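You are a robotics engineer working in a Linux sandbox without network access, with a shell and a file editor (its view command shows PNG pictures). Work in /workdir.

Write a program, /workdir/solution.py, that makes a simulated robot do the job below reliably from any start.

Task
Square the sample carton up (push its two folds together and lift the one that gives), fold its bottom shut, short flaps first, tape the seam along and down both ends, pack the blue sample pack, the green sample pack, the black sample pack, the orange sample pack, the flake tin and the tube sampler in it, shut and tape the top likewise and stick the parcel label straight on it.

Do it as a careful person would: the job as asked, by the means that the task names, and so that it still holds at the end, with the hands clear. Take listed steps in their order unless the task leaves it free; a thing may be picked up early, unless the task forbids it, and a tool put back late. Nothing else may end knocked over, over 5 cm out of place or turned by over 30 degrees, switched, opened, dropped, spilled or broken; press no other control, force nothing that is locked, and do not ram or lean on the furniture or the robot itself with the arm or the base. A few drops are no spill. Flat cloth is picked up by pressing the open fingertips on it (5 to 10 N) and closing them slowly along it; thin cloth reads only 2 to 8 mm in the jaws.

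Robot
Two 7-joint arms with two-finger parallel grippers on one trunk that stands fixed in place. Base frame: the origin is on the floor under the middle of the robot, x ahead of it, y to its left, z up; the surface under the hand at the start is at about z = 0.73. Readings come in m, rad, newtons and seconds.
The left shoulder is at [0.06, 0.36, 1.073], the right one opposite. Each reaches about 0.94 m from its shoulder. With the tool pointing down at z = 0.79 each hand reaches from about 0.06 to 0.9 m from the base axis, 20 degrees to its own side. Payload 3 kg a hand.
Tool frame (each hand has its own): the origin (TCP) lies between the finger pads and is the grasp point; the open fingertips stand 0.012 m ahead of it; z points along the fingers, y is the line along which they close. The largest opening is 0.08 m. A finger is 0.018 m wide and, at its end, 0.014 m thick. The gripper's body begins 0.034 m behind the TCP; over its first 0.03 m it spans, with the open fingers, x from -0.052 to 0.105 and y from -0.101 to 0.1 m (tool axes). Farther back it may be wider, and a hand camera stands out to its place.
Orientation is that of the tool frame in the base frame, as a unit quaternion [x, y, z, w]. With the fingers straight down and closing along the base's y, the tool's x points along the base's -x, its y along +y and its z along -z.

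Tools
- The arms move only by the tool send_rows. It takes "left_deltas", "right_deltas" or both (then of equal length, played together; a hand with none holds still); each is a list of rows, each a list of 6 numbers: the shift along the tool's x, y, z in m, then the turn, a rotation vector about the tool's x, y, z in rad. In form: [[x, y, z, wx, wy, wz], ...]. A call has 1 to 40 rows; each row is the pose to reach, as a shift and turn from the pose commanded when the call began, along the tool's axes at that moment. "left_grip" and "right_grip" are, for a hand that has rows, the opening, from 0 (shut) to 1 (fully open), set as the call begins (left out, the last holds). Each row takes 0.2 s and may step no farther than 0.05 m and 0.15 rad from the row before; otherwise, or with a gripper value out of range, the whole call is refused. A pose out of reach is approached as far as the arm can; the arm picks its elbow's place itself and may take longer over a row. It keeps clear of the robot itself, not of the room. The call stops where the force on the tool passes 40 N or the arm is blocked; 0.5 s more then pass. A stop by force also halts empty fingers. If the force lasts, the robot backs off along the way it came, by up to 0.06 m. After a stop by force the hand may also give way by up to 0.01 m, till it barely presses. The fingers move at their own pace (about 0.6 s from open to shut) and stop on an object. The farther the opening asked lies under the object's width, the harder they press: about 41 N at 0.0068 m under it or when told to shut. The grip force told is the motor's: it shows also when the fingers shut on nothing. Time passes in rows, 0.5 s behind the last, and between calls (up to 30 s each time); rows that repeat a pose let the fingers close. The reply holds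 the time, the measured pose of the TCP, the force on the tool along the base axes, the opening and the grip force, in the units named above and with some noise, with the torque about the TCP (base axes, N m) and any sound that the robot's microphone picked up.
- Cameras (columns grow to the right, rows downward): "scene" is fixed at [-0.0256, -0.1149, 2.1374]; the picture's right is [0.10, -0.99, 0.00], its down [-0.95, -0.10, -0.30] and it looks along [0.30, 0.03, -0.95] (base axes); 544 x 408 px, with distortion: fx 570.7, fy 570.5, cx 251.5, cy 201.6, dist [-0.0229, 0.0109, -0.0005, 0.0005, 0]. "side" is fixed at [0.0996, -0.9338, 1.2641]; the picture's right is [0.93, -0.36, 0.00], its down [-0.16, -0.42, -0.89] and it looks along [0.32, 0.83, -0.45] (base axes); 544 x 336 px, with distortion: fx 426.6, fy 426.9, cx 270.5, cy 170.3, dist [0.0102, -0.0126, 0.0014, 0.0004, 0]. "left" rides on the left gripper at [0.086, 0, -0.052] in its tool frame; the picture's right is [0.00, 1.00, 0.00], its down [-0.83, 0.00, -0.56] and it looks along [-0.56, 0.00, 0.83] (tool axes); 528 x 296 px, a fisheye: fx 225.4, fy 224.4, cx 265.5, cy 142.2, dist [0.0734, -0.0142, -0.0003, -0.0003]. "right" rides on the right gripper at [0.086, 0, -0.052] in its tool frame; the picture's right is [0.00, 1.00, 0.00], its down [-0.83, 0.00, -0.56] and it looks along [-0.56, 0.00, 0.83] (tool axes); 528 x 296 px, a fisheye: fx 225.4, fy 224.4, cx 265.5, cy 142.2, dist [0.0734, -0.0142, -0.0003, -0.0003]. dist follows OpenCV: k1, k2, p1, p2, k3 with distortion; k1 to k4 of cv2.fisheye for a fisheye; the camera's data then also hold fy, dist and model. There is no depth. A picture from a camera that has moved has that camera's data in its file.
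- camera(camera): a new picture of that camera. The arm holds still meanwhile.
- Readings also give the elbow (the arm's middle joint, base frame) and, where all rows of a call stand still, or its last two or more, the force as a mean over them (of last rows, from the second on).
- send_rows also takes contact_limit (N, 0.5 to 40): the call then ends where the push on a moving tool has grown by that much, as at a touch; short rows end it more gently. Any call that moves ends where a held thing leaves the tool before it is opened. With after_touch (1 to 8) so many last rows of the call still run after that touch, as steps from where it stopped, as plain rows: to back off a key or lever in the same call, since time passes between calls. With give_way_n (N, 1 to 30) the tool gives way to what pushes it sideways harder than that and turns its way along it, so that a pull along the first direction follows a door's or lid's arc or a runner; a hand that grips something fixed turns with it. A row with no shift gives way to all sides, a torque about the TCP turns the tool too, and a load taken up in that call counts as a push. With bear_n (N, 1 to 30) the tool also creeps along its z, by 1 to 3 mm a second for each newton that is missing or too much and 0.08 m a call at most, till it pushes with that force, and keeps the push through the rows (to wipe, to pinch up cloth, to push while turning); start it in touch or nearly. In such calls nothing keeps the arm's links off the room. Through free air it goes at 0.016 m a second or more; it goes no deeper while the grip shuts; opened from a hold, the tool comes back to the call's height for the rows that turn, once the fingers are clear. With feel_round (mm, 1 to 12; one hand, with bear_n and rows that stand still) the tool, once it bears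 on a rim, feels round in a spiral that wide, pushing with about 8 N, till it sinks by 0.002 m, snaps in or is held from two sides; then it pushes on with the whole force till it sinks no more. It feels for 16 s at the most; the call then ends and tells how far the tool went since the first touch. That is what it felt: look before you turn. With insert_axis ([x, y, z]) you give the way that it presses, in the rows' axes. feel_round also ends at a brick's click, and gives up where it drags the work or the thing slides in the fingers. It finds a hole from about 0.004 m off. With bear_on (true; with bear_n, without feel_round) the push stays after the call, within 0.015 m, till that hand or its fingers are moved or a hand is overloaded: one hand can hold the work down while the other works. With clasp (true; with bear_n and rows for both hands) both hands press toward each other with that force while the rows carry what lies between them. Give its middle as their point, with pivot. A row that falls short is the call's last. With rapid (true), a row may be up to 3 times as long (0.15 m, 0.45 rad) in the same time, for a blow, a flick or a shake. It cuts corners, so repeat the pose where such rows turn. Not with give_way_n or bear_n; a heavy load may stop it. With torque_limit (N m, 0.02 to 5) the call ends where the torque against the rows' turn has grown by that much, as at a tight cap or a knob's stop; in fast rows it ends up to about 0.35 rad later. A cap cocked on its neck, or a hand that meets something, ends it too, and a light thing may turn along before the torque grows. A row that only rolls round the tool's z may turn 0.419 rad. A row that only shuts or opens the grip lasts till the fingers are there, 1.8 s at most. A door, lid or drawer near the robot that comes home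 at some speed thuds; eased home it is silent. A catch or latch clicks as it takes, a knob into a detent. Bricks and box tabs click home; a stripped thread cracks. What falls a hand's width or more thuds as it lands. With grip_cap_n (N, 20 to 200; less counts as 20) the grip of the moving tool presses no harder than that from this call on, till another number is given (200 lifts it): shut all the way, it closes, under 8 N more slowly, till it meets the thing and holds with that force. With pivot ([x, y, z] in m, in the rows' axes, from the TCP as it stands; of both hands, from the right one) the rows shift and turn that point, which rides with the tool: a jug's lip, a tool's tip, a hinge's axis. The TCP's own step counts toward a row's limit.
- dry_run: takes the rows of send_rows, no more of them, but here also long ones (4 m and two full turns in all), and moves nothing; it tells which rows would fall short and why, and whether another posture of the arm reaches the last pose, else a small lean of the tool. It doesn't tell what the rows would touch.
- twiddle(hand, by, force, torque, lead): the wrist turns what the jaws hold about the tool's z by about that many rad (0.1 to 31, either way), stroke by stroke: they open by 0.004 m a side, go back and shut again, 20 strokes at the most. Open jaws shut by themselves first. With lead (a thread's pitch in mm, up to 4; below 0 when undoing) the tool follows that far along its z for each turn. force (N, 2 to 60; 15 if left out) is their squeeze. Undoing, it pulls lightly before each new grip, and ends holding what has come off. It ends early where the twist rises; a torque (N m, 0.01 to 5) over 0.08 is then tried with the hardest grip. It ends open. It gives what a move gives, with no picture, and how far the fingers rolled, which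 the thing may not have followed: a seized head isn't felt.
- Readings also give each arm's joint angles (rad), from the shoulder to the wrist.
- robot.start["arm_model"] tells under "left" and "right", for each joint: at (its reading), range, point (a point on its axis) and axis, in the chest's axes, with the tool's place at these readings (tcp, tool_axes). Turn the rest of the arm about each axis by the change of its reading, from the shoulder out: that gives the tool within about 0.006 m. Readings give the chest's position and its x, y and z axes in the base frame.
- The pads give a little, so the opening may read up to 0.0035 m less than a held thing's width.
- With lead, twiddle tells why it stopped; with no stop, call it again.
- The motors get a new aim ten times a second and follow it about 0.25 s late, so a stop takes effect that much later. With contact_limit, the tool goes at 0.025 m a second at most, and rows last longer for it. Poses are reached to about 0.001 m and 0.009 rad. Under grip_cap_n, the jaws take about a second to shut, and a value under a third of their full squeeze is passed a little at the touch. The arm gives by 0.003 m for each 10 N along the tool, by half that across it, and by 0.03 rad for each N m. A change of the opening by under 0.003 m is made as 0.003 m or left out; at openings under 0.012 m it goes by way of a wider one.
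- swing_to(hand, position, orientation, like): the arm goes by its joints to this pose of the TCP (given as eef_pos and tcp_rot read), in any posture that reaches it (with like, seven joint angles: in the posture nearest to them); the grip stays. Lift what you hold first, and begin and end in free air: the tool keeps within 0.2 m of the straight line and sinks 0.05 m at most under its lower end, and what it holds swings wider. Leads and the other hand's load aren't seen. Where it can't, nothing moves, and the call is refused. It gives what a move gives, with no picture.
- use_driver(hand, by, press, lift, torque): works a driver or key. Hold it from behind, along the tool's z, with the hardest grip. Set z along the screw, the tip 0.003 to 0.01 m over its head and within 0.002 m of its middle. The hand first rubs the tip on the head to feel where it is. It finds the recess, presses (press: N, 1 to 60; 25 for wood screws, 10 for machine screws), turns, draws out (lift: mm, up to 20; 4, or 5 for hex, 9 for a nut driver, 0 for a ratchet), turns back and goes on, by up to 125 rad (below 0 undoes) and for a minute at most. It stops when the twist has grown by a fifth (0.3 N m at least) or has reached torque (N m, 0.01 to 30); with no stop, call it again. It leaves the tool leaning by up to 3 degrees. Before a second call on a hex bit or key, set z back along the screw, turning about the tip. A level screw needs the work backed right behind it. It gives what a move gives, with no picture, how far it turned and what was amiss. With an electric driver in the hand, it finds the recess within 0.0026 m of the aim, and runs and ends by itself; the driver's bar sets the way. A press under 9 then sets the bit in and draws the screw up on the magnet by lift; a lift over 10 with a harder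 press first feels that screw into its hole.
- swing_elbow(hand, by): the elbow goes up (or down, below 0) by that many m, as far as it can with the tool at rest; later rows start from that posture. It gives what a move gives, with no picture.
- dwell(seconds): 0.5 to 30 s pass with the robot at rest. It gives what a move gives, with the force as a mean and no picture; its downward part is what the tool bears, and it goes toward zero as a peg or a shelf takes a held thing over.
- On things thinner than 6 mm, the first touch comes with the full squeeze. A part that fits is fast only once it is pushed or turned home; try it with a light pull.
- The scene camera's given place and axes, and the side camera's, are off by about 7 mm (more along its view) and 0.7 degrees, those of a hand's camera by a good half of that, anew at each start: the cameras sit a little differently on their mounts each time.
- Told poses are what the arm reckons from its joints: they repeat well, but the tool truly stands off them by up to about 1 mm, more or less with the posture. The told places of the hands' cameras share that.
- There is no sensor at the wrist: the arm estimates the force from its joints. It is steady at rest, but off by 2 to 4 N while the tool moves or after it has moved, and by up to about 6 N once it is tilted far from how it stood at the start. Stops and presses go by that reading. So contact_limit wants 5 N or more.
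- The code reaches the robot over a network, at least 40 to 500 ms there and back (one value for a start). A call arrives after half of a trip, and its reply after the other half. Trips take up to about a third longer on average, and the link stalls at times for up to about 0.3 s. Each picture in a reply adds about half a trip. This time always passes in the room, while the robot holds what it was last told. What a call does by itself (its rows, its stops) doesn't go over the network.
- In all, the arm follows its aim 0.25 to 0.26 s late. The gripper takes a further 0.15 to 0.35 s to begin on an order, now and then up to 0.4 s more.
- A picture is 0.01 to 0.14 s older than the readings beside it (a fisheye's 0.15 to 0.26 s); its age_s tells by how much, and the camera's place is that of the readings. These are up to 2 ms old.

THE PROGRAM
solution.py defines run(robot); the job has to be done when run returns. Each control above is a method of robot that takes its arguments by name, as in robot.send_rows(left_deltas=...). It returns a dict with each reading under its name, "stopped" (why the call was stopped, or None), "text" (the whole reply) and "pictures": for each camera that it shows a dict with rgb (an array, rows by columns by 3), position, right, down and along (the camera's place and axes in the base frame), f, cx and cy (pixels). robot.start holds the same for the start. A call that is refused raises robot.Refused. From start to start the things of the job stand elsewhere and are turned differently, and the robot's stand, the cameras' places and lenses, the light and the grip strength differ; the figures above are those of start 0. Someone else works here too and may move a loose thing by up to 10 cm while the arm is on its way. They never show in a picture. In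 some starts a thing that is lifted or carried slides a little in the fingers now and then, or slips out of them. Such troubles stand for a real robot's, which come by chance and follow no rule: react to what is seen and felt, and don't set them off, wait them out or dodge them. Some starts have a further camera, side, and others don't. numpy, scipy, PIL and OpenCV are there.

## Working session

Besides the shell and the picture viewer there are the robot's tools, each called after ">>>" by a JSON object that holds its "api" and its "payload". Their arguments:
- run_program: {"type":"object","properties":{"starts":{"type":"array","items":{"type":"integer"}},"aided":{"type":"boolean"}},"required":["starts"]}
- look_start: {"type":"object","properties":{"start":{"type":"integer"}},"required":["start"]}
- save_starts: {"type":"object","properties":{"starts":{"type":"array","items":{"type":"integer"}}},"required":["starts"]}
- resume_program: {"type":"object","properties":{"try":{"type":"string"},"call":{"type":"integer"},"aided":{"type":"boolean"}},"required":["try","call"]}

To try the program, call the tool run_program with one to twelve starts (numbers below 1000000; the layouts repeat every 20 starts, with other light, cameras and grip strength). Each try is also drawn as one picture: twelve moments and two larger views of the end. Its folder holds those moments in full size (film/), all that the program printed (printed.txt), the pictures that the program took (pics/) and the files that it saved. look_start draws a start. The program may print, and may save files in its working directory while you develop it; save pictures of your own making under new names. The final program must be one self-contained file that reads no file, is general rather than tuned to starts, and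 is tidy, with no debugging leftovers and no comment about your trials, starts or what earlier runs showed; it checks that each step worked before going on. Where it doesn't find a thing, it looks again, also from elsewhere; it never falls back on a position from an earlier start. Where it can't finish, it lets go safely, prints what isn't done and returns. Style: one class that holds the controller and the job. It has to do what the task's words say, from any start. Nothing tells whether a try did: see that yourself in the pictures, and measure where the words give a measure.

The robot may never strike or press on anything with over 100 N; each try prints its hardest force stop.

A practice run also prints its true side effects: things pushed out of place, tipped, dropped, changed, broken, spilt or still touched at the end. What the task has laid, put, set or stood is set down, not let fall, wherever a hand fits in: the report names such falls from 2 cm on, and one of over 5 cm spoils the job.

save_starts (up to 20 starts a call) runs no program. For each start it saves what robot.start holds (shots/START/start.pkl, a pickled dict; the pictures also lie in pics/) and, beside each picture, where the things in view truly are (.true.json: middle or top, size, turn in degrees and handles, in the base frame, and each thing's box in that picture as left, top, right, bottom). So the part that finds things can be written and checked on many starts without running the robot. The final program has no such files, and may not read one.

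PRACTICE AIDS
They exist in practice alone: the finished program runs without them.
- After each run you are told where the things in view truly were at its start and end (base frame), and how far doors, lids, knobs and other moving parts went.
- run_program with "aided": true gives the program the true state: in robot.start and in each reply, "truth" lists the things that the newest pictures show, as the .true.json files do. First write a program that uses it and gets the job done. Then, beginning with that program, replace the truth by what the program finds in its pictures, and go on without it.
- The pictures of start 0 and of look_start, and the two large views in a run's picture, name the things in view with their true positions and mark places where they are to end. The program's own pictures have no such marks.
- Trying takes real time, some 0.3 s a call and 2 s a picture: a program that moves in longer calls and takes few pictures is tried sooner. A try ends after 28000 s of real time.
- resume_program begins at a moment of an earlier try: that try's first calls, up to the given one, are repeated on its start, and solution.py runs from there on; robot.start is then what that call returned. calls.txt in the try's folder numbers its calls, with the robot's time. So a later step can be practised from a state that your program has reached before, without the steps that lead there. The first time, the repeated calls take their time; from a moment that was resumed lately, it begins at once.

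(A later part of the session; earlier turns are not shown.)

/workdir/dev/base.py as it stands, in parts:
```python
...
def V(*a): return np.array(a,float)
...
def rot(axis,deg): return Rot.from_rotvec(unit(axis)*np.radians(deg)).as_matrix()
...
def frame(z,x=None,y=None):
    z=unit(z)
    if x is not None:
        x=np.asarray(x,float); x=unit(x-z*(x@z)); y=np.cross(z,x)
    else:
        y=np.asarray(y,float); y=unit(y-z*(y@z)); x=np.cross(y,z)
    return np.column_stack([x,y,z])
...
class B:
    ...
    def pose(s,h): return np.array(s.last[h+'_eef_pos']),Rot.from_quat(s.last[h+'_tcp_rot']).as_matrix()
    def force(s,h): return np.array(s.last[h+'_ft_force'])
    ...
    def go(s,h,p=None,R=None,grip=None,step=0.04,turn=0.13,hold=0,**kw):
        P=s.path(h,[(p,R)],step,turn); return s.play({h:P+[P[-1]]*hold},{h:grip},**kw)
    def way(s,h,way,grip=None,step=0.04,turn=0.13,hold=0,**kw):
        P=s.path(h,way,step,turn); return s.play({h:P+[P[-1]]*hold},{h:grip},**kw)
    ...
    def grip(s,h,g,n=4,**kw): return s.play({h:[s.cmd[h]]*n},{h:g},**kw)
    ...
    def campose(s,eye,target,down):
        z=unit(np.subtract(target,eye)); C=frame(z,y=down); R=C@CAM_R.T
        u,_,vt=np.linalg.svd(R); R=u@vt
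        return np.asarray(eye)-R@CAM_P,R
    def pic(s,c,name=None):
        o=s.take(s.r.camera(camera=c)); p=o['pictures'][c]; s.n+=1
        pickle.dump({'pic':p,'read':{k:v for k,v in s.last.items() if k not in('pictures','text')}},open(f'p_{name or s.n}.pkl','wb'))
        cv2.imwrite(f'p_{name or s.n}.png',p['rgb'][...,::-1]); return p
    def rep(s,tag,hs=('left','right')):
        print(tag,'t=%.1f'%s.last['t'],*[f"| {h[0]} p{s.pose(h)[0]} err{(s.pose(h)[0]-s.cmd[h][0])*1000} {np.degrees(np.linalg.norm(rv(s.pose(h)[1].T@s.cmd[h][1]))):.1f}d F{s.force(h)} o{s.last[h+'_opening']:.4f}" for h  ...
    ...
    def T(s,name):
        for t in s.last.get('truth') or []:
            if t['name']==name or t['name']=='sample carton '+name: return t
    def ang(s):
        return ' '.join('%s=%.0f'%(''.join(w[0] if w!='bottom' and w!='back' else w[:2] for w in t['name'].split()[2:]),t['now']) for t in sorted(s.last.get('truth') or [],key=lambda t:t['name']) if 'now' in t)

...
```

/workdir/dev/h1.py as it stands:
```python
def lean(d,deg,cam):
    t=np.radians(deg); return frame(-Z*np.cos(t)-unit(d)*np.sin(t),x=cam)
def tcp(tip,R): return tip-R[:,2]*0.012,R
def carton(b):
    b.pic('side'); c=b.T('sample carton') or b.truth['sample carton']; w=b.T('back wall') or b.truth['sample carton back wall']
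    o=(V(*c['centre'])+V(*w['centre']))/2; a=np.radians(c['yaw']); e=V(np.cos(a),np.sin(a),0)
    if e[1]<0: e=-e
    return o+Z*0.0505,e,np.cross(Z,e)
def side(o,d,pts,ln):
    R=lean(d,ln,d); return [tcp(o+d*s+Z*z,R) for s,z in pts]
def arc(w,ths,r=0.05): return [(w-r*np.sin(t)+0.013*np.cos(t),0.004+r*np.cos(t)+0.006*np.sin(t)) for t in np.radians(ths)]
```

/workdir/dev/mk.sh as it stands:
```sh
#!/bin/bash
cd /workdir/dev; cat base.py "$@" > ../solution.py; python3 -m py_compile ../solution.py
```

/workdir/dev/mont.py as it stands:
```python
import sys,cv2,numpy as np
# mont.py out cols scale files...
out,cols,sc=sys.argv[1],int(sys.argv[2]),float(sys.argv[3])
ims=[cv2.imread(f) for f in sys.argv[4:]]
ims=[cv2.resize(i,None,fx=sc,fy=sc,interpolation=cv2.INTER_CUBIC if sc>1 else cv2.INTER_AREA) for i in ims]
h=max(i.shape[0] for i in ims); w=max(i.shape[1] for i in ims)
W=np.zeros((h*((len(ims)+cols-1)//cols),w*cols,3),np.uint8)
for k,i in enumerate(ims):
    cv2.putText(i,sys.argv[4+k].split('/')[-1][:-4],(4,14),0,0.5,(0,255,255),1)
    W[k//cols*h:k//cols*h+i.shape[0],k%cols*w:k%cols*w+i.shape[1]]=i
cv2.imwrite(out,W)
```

```bash
cd /workdir/dev
cat >> h1.py <<'E'
ROL=V(0.234,-0.033,0); PG=V(0.044,0,-0.002)
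def gunpose(rol,f,pitch):
    G=rot(np.cross(Z,f),pitch)@np.column_stack([f,Z,np.cross(f,Z)]); return rol+G@(PG-ROL),G@frame(-Z,x=-X)
def tapes(b): return [t for t in b.last.get('truth') or [] if 'tape' in t['name']]
E
cat > e18.py <<'E'
def run(robot):
    b=B(robot)
    o,e,n=carton(b); print(o,e,b.ang()); E=np.c_[e,n,Z]
    def st(tag): print(tag,b.ang(),'FL',(b.force('left')@E).round(1),'FR',(b.force('right')@E).round(1),b.last['stopped'] or '')
    RL=lean(-e,15,-e)
    b.go('left',*tcp(o-e*0.085+Z*0.1,RL),grip=0.7); b.go('left',*tcp(o-e*0.085+Z*0.012,RL),step=0.008,hold=1)
    b.go('left',hold=12,bear_n=15,bear_on=True); st('bear'); print((b.pose('left')[0]-o)@E)
    b.pic('scene'); g=b.truth['red tape gun']; a=np.radians(g['yaw']); ex=V(np.cos(a),np.sin(a),0); ey=np.cross(Z,ex); H=V(*g['handles'][0])
    G0=np.column_stack([ex,ey,Z]); R=frame(-Z,x=-ex); p=H+G0@PG
    b.go('right',p+Z*0.07,R,grip=0.6); b.go('right',p,R,step=0.015,hold=3)
    b.grip('right',0,n=7)
    b.way('right',[(p+Z*0.07,R),(p+V(0.1,0.03,0.3),R)],step=0.02,hold=2); b.rep('up',['right']); b.pic('right','h0')
    rol=o+e*0.15
    b.go('right',*gunpose(rol+Z*0.08-n*0.05,e,92),step=0.03,turn=0.1,hold=2); b.rep('up45',['right']); print(b.last['right_joint angles'])
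    rol=o+e*0.14-Z*0.05
    b.way('right',[gunpose(rol+Z*0.08,e,92),gunpose(rol,e,92)],step=0.02,hold=3); f0=b.force('right'); b.pic('side','s0'); b.pic('right','h1'); st('near')
    for k in range(12):
        rol=rol-e*0.002; b.go('right',*gunpose(rol,e,92),hold=3); f=(b.force('right')-f0)@E; print((rol-o)@E,f.round(1))
        if f[0]>5: break
    b.pic('side','s1'); b.pic('right','h2'); print(tapes(b))
    for k in range(4):
        rol=rol+Z*0.0125; b.go('right',*gunpose(rol,e,92),step=0.003,hold=3); f=(b.force('right')-f0)@E; print((rol-o)@E,f.round(1))
    b.pic('side','s2'); b.pic('right','h3'); b.pic('left','l3'); print(tapes(b),b.ang())
E
./mk.sh h1.py e18.py; tail -1 ../runs/020_start6/calls.txt
```

```text
161 369.2 s camera
```

>>> {"api": "resume_program", "payload": {"try": "020_start6", "call": 161, "aided": true}}

```text
start 6: the program crashed; ended at 369 s after 1 calls; force stops 0; side effects: none; picture: runs/021_start6/film.png
truly, at the start (base frame, m): sample carton middle [0.462, -0.043, 0.732], turned -86.0 degrees; sample pack middle [0.351, 0.16, 0.752], turned 0.0 degrees; sample carton inside top [0.417, -0.046, 0.813], turned -86.0 degrees; sample pack middle [0.439, 0.16, 0.752], turned 0.0 degrees; sample pack middle [0.527, 0.16, 0.752], turned 0.0 degrees; sample pack middle [0.615, 0.16, 0.752], turned 0.0 degrees; flake tin middle [0.402, 0.282, 0.753], turned -90.0 degrees; tube sampler middle [0.552, 0.282, 0.757], turned -90.0 degrees; parcel label middle [0.527, -0.57, 0.805], turned -89.0 degrees; sample board middle [0.482, 0.212, 0.735], turned -90.0 degrees; sample carton back top flap middle [0.564, -0.196, 0.741], turned to 0.1 degrees (shut 90.0, open 0.0); sample carton back wall middle [0.473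, -0.202, 0.741], turned to 178.0 degrees (shut 90.0, open 0.0); red tape gun middle [0.509, -0.404, 0.759], turned -8.0 degrees; sample carton right wall middle [0.475, -0.237, 0.735], turned to 2.0 degrees (shut 90.0, open 0.0); muslin middle [0.663, 0.44, 0.752], its own corners [[0.67, 0.476, 0.731], [0.763, 0.472, 0.75], [0.599, 0.44, 0.772], [0.529, 0.456, 0.735]], 20% lying open; sample carton back bottom flap middle [0.382, -0.209, 0.741], turned to 0.1 degrees (shut 90.0, open 0.0)
truly, at the end (base frame, m): sample carton middle [0.409, -0.003, 0.861], turned -133.0 degrees; sample pack middle [0.353, 0.168, 0.752], turned 2.0 degrees; sample carton inside top [0.468, -0.058, 0.906], turned -133.0 degrees; sample pack middle [0.443, 0.187, 0.752], turned -2.0 degrees; sample pack middle [0.528, 0.175, 0.752], turned 1.0 degrees; sample pack middle [0.616, 0.175, 0.752], turned 1.0 degrees; flake tin middle [0.401, 0.292, 0.753], turned -88.0 degrees; tube sampler middle [0.551, 0.296, 0.757], turned -89.0 degrees; parcel label middle [0.527, -0.57, 0.805], turned -89.0 degrees; sample carton front bottom flap middle [0.43, -0.023, 0.94], turned to 46.6 degrees (shut 90.0, open 0.0); sample carton left bottom flap middle [0.52, -0.003, 0.91], turned to 87.1 degrees (shut 90.0, open 0.0); sample carton back bottom flap middle [0.508, -0.096, 0.942], turned to 42.3 degrees (shut 90.0, open 0.0); sample carton right bottom flap middle [0.416, -0.115, 0.911], turned to 86.7 degrees (shut 90.0, open 0.0); sample carton left wall middle [0.548, 0.027, 0.861], turned to 89.6 degrees (shut 90.0, open 0.0); sample carton right wall middle [0.389, -0.144, 0.861], turned to 89.6 degrees (shut 90.0, open 0.0); red tape gun middle [0.509, -0.404, 0.759], turned -8.0 degrees
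truly, parts that move: sample carton back top flap turns from 90 (shut) to 0 (open) degrees: 0.1 at the start, 0.1 to 0.5 on the way, 0.5 at the end; sample carton back wall turns from 90 (shut) to 0 (open) degrees: 178 at the start, 90.1 to 178 on the way, 90.4 at the end; sample carton right wall turns from 90 (shut) to 0 (open) degrees: 2 at the start, 2 to 89.9 on the way, 89.6 at the end; sample carton back bottom flap turns from 90 (shut) to 0 (open) degrees: 0.1 at the start, -54 to 84.9 on the way, 42.3 at the end; sample carton right bottom flap turns from 90 (shut) to 0 (open) degrees: 81.2 at the start, 80.9 to 89.7 on the way, 86.7 at the end; sample carton left bottom flap turns from 90 (shut) to 0 (open) degrees: 80.7 at the start, 80.7 to 89.7 on the way, 87.1 at the end; sample carton left wall turns from 90 (shut) to 0 (open) degrees: 87.7 at the start, 87.7 to 89.9 on the way, 89.6 at the end; sample carton front bottom flap turns from 90 (shut) to 0 (open) degrees: -55 at the start, -55 to 89.8 on the way, 46.6 at the end
Traceback (most recent call last):
  File "solution.py", line 110, in run
    o,e,n=carton(b); print(o,e,b.ang()); E=np.c_[e,n,Z]
          ~~~~~~^^^
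  File "solution.py", line 97, in carton
    b.pic('side'); c=b.T('sample carton') or b.truth['sample carton']; w=b.T('back wall') or b.truth['sample carton back wall']
                                                                                             ~~~~~~~^^^^^^^^^^^^^^^^^^^^^^^^^^^
KeyError: 'sample carton back wall'
```

```bash
cd /workdir/dev; python3 - <<'E'
s=open('h1.py').read()
a=s.index("def carton"); c=s.index("def side")
s=s[:a]+"""def carton(b):
    for cam in('side','scene','left','right'):
        b.pic(cam,'tmp'); c=b.T('sample carton'); i=b.T('inside')
        if c and i: break
    o=V(*i['top'][:2],c['centre'][2]); a=np.radians(c['yaw']); e=V(np.cos(a),np.sin(a),0)
    if e[1]+e[0]<0: e=-e
    return o+Z*0.0505,e,np.cross(Z,e)
"""+s[c:]
open('h1.py','w').write(s)
E
./mk.sh h1.py e18.py
```

```text
(no output)
```

>>> {"api": "resume_program", "payload": {"try": "020_start6", "call": 161, "aided": true}}

```text
start 6: the program ran to its end; ended at 421 s after 33 calls; force stops 0; side effects: wj carton back bottom is still touched; wj carton front bottom is still touched; wj gun is still touched; picture: runs/022_start6/film.png
truly, at the start (base frame, m): sample carton middle [0.462, -0.043, 0.732], turned -86.0 degrees; sample pack middle [0.351, 0.16, 0.752], turned 0.0 degrees; sample carton inside top [0.417, -0.046, 0.813], turned -86.0 degrees; sample pack middle [0.439, 0.16, 0.752], turned 0.0 degrees; sample pack middle [0.527, 0.16, 0.752], turned 0.0 degrees; sample pack middle [0.615, 0.16, 0.752], turned 0.0 degrees; flake tin middle [0.402, 0.282, 0.753], turned -90.0 degrees; tube sampler middle [0.552, 0.282, 0.757], turned -90.0 degrees; parcel label middle [0.527, -0.57, 0.805], turned -89.0 degrees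; sample board middle [0.482, 0.212, 0.735], turned -90.0 degrees; sample carton back top flap middle [0.564, -0.196, 0.741], turned to 0.1 degrees (shut 90.0, open 0.0); sample carton back wall middle [0.473, -0.202, 0.741], turned to 178.0 degrees (shut 90.0, open 0.0); red tape gun middle [0.509, -0.404, 0.759], turned -8.0 degrees; sample carton right wall middle [0.475, -0.237, 0.735], turned to 2.0 degrees (shut 90.0, open 0.0); muslin middle [0.663, 0.44, 0.752], its own corners [[0.67, 0.476, 0.731], [0.763, 0.472, 0.75], [0.599, 0.44, 0.772], [0.529, 0.456, 0.735]], 20% lying open; sample carton back bottom flap middle [0.382, -0.209, 0.741], turned to 0.1 degrees (shut 90.0, open 0.0)
truly, at the end (base frame, m): sample carton middle [0.416, -0.016, 0.862], turned -130.0 degrees; sample pack middle [0.353, 0.168, 0.752], turned 2.0 degrees; sample carton inside top [0.479, -0.069, 0.907], turned -130.0 degrees; sample pack middle [0.443, 0.187, 0.752], turned -2.0 degrees; sample pack middle [0.528, 0.175, 0.752], turned 1.0 degrees; sample pack middle [0.616, 0.175, 0.752], turned 1.0 degrees; flake tin middle [0.401, 0.292, 0.753], turned -88.0 degrees; tube sampler middle [0.551, 0.296, 0.757], turned -89.0 degrees; parcel label middle [0.527, -0.57, 0.805], turned -89.0 degrees; sample carton right bottom flap middle [0.429, -0.128, 0.909], turned to 89.6 degrees (shut 90.0, open 0.0); red tape gun middle [0.585, 0.076, 1.053], turned 134.0 degrees; sample carton right wall middle [0.403, -0.158, 0.861], turned to 89.6 degrees (shut 90.0, open 0.0); sample carton front bottom flap middle [0.447, -0.042, 0.916], turned to 85.9 degrees (shut 90.0, open 0.0); sample carton back bottom flap middle [0.509, -0.097, 0.914], turned to 88.1 degrees (shut 90.0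, open 0.0); sample carton back wall middle [0.541, -0.123, 0.862], turned to 90.5 degrees (shut 90.0, open 0.0); sample carton right top flap middle [0.403, -0.158, 0.774], turned to -0.1 degrees (shut 90.0, open 0.0)
truly, parts that move: sample carton back top flap turns from 90 (shut) to 0 (open) degrees: 0.1 at the start, 0.1 to 0.1 on the way, 0.1 at the end; sample carton back wall turns from 90 (shut) to 0 (open) degrees: 178 at the start, 90.3 to 178 on the way, 90.5 at the end; sample carton right wall turns from 90 (shut) to 0 (open) degrees: 2 at the start, 2 to 89.7 on the way, 89.6 at the end; sample carton back bottom flap turns from 90 (shut) to 0 (open) degrees: 0.1 at the start, 0.1 to 90.3 on the way, 88.1 at the end; sample carton front bottom flap turns from 90 (shut) to 0 (open) degrees: 46.6 at the start, 46.6 to 90.3 on the way, 85.9 at the end; sample carton left bottom flap turns from 90 (shut) to 0 (open) degrees: 87.1 at the start, 87.1 to 89.8 on the way, 89.8 at the end; sample carton right bottom flap turns from 90 (shut) to 0 (open) degrees: 86.7 at the start, 86.7 to 90 on the way, 89.6 at the end; sample carton left wall turns from 90 (shut) to 0 (open) degrees: 89.6 at the start, 89.6 to 89.6 on the way, 89.6 at the end
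[ 0.468  -0.058   0.9115] [ 0.682   0.7314 -0.    ] babof=42 fbof=47 lbof=87 lw=90 rbof=87 rw=90
bear babof=90 baw=90 fbof=90 lbof=90 rbof=90 rtf=-0 rw=90 FL [-6.1  0.4 11.9] FR [-0.7  1.6  0.9] 
[-0.087  -0.0011  0.0166]
up t=389.4 | r p[ 0.5576 -0.384   1.0567] err[ 0.0282  0.1236 -0.3   ] 0.2d F[-0.8 -2.2 -1.8] o0.0219
   ! the right upper arm leant on something, up to 27 N / stopped in row 19 (right hand): the arm was blocked (upper arm on the other arm); the commanded pose is now the measured one
up45 t=394.3 | r p[0.6314 0.0472 1.1787] err[0. 0. 0.] 0.0d F[-2.1 -2.2 -4.2] o0.0219
[0.049, 0.986, 0.571, 0.846, 1.009, 1.918, 1.421]
   ! the right upper arm leant on something, up to 8 N
near babof=88 baw=90 fbof=86 rbof=90 rtf=-0 rw=90 FL [0.9 0.8 6.9] FR [-2.  -1.4 -2.6] 
[ 0.138  0.    -0.05 ] [-0.2  0.5 -0.6]
[ 0.136  0.    -0.05 ] [-0.1  0.7 -1.1]
[ 0.134  0.    -0.05 ] [-0.3  0.5 -1.1]
[ 0.132  0.    -0.05 ] [-0.6 -0.7 -1.1]
[ 0.13  0.   -0.05] [ 1.1  0.7 -1.8]
[ 0.128  0.    -0.05 ] [ 2.8  1.2 -1.2]
[ 0.126  0.    -0.05 ] [ 3.1  0.6 -1. ]
[ 0.124  0.    -0.05 ] [ 4.5  0.3 -0.4]
[ 0.122  0.    -0.05 ] [ 4.8  0.5 -1.3]
[ 0.12  0.   -0.05] [ 5.9  0.  -1.3]
[{'name': 'red tape gun', 'centre': [0.585, 0.077, 1.003], 'size': [0.307, 0.125, 0.058], 'yaw': 133.0, 'tilt': 95, 'foot_top_z': [0.847, 1.159], 'handles': [[0.579, 0.058, 1.096]]}]
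[ 0.12    0.     -0.0375] [ 5.7  1.5 -2.7]
[ 0.12   0.    -0.025] [ 5.2  2.4 -3.4]
[ 0.12    0.     -0.0125] [4.3 0.7 0.3]
[ 0.12  0.   -0.  ] [ 4.5  2.2 -1.3]
[{'name': 'red tape gun', 'centre': [0.585, 0.076, 1.053], 'size': [0.307, 0.125, 0.058], 'yaw': 134.0, 'tilt': 95, 'foot_top_z': [0.897, 1.209], 'handles': [[0.58, 0.057, 1.146]]}] babof=88 baw=90 fbof=86 rbof=90 rtf=-0 rw=90
```

```bash
cd /workdir; python3 dev/mont.py v/a.png 3 1.2 runs/022_start6/p_s[012].png runs/022_start6/p_h[023].png runs/022_start6/p_l3.png runs/022_start6/film/*11*.png; ls runs/022_start6/film
```

```text
00_369s.png
01_369s.png
02_379s.png
03_379s.png
04_379s.png
05_379s.png
06_400s.png
07_400s.png
08_400s.png
09_400s.png
10_421s.png
11_421s.png
```

View /workdir/v/a.png

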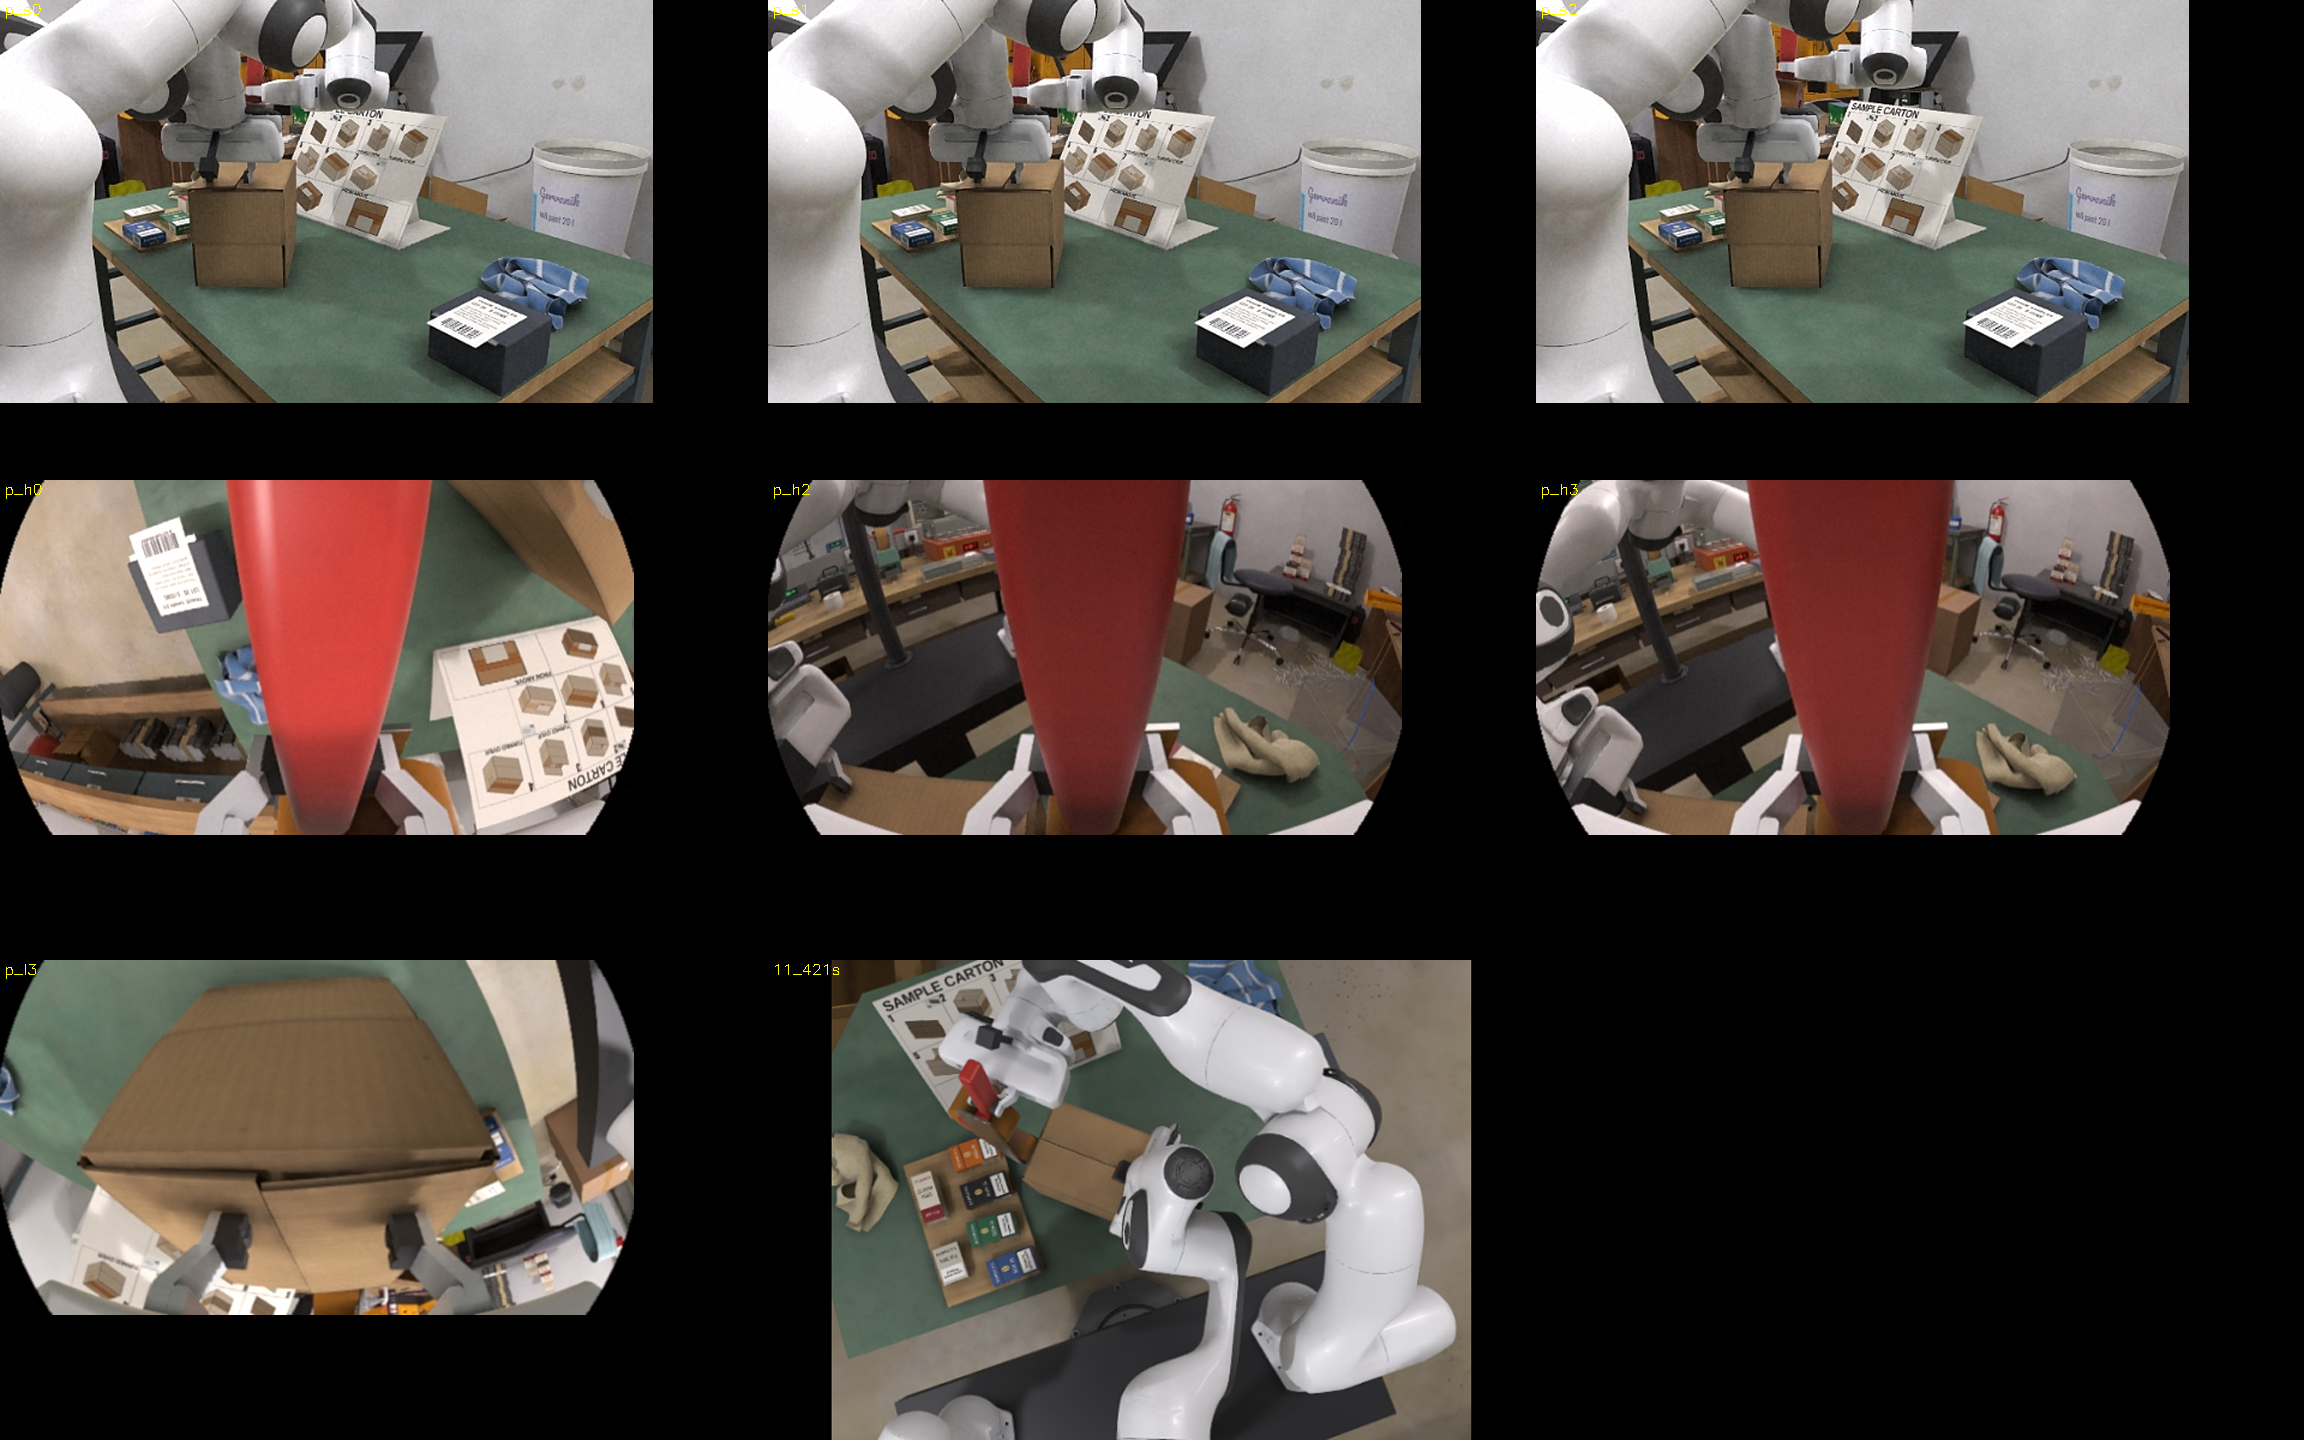

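```bash
cd /workdir/dev; cat > e19.py <<'E'
def run(robot):
    b=B(robot)
    o=V(0.479,-0.069,0.9115); e=V(np.cos(np.radians(50)),np.sin(np.radians(50)),0); n=np.cross(Z,e); E=np.c_[e,n,Z]
    def st(tag): print(tag,b.ang(),'FL',(b.force('left')@E).round(1),'FR',(b.force('right')@E).round(1),b.last['stopped'] or '')
    p,R=b.pose('right'); G=R@frame(-Z,x=-X).T; rol=p-G@(PG-ROL); print((rol-o)@E,np.degrees(np.arcsin(-G[2,0])))
    for s,z,pt in ((0.123,0.008,85),(0.117,0.013,80),(0.105,0.014,70),(0.085,0.013,62),(0.065,0.012,60)):
        b.go('right',*gunpose(o+e*s+Z*z,e,pt),step=0.003,turn=0.03,hold=3); st((s,z))
    b.pic('scene','c0'); print(tapes(b))
    RL=lean(n,45,n*-1); 
    b.go('left',b.pose('left')[0]+Z*0.05+n*0.03)
    p,R=b.campose(o+n*0.2+e*0.17+Z*0.1,o+e*0.1,-Z)
    b.go('left',o+n*0.2+Z*0.15); b.go('left',*b.campose(o+n*0.16+e*0.2+Z*0.08,o+e*0.11,e*-1-n)); b.pic('left','l0'); st('look')
    b.pic('scene','c1'); print(tapes(b))
E
./mk.sh h1.py e19.py; tail -1 ../runs/022_start6/calls.txt
```

```text
194 420.5 s camera
```

>>> {"api": "resume_program", "payload": {"try": "022_start6", "call": 194, "aided": true}}

```text
start 6: the program ran to its end; ended at 445 s after 11 calls; force stops 1, the hardest at 45 N; side effects: wj gun is still touched; picture: runs/023_start6/film.png
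truly, at the start (base frame, m): sample carton middle [0.462, -0.043, 0.732], turned -86.0 degrees; sample pack middle [0.351, 0.16, 0.752], turned 0.0 degrees; sample carton inside top [0.417, -0.046, 0.813], turned -86.0 degrees; sample pack middle [0.439, 0.16, 0.752], turned 0.0 degrees; sample pack middle [0.527, 0.16, 0.752], turned 0.0 degrees; sample pack middle [0.615, 0.16, 0.752], turned 0.0 degrees; flake tin middle [0.402, 0.282, 0.753], turned -90.0 degrees; tube sampler middle [0.552, 0.282, 0.757], turned -90.0 degrees; parcel label middle [0.527, -0.57, 0.805], turned -89.0 degrees; sample board middle [0.482, 0.212, 0.735], turned -90.0 degrees; sample carton back top flap middle [0.564, -0.196, 0.741], turned to 0.1 degrees (shut 90.0, open 0.0); sample carton back wall middle [0.473, -0.202, 0.741], turned to 178.0 degrees (shut 90.0, open 0.0); red tape gun middle [0.509, -0.404, 0.759], turned -8.0 degrees; sample carton right wall middle [0.475, -0.237, 0.735], turned to 2.0 degrees (shut 90.0, open 0.0); muslin middle [0.663, 0.44, 0.752], its own corners [[0.67, 0.476, 0.731], [0.763, 0.472, 0.75], [0.599, 0.44, 0.772], [0.529, 0.456, 0.735]], 20% lying open; sample carton back bottom flap middle [0.382, -0.209, 0.741], turned to 0.1 degrees (shut 90.0, open 0.0)
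truly, at the end (base frame, m): sample carton middle [0.419, -0.017, 0.861], turned -132.0 degrees; sample pack middle [0.353, 0.168, 0.752], turned 2.0 degrees; sample carton inside top [0.48, -0.072, 0.906], turned -132.0 degrees; sample pack middle [0.443, 0.187, 0.752], turned -2.0 degrees; sample pack middle [0.528, 0.175, 0.752], turned 1.0 degrees; sample pack middle [0.616, 0.175, 0.752], turned 1.0 degrees; flake tin middle [0.401, 0.292, 0.753], turned -88.0 degrees; tube sampler middle [0.551, 0.296, 0.757], turned -89.0 degrees; parcel label middle [0.527, -0.57, 0.805], turned -89.0 degrees; red tape gun middle [0.502, -0.041, 1.075], turned 51.0 degrees; sample carton left bottom flap middle [0.531, -0.016, 0.908], turned to 89.7 degrees (shut 90.0, open 0.0); sample carton left wall middle [0.558, 0.014, 0.861], turned to 89.6 degrees (shut 90.0, open 0.0); sample carton front bottom flap middle [0.449, -0.044, 0.913], turned to 89.2 degrees (shut 90.0, open 0.0); sample carton back bottom flap middle [0.51, -0.1, 0.913], turned to 89.4 degrees (shut 90.0, open 0.0); sample carton right bottom flap middle [0.429, -0.129, 0.908], turned to 89.7 degrees (shut 90.0, open 0.0); sample carton left top flap middle [0.558, 0.014, 0.774], turned to 0.0 degrees (shut 90.0, open 0.0)
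truly, parts that move: sample carton back top flap turns from 90 (shut) to 0 (open) degrees: 0.1 at the start, 0.1 to 0.1 on the way, 0.1 at the end; sample carton back wall turns from 90 (shut) to 0 (open) degrees: 178 at the start, 90.3 to 178 on the way, 90.4 at the end; sample carton right wall turns from 90 (shut) to 0 (open) degrees: 2 at the start, 2 to 89.7 on the way, 89.6 at the end; sample carton back bottom flap turns from 90 (shut) to 0 (open) degrees: 0.1 at the start, 0.1 to 90.3 on the way, 89.4 at the end; sample carton front bottom flap turns from 90 (shut) to 0 (open) degrees: 46.6 at the start, 46.6 to 90.3 on the way, 89.2 at the end; sample carton left bottom flap turns from 90 (shut) to 0 (open) degrees: 87.1 at the start, 87.1 to 89.8 on the way, 89.7 at the end; sample carton right bottom flap turns from 90 (shut) to 0 (open) degrees: 86.7 at the start, 86.7 to 90 on the way, 89.7 at the end; sample carton left wall turns from 90 (shut) to 0 (open) degrees: 89.6 at the start, 89.6 to 89.6 on the way, 89.6 at the end
[ 0.1258  0.0116 -0.0008] 89.18999606809966
   ! heard: rip
(0.123, 0.008) babof=88 baw=90 fbof=86 rbof=90 rtf=-0 rw=90 FL [-3.9  0.6  8.9] FR [ 0.4  0.3 -2.8] 
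(0.117, 0.013) babof=89 baw=90 fbof=89 rbof=90 rtf=-0 rw=90 FL [-3.6  0.7  5.9] FR [-0.5  0.4 -0.6] 
(0.105, 0.014) babof=90 baw=90 fbof=89 rbof=90 rtf=-0 rw=90 FL [-3.4  0.9  5.4] FR [-2.4 -0.1 -4.7] 
(0.085, 0.013) babof=89 baw=90 fbof=89 rbof=90 rtf=-0 rw=90 FL [-3.1  0.6  5.4] FR [-3.4  0.6 -2.1] 
   ! heard: rip
(0.065, 0.012) babof=89 baw=90 fbof=89 rbof=90 rtf=-0 rw=90 FL [-3.1  0.7  5.3] FR [-2.6  2.  -0.2] 
[{'name': 'red tape gun', 'centre': [0.502, -0.041, 1.075], 'size': [0.307, 0.125, 0.058], 'yaw': 51.0, 'tilt': 91, 'foot_top_z': [0.91, 1.24], 'handles': [[0.464, -0.088, 1.149]]}]
look babof=89 fbof=89 lbof=90 ltf=0 lw=90 rbof=90 FL [ 0.3 -2.  -1.1] FR [-3.3  0.6 -0.6] 
[{'name': 'red tape gun', 'centre': [0.502, -0.041, 1.075], 'size': [0.307, 0.125, 0.058], 'yaw': 51.0, 'tilt': 91, 'foot_top_z': [0.91, 1.24], 'handles': [[0.464, -0.088, 1.149]]}]
```

```bash
cd /workdir; ls; ls runs | tail -5; ls runs/023_start6
```

```text
__pycache__
dev
pics
runs
shots
solution.py
start0
v
019_start6
020_start6
021_start6
022_start6
023_start6
calls.txt
film
film.png
p_c0.pkl
p_c0.png
p_c1.pkl
p_c1.png
p_l0.pkl
p_l0.png
pics
printed.txt
solution.py
```

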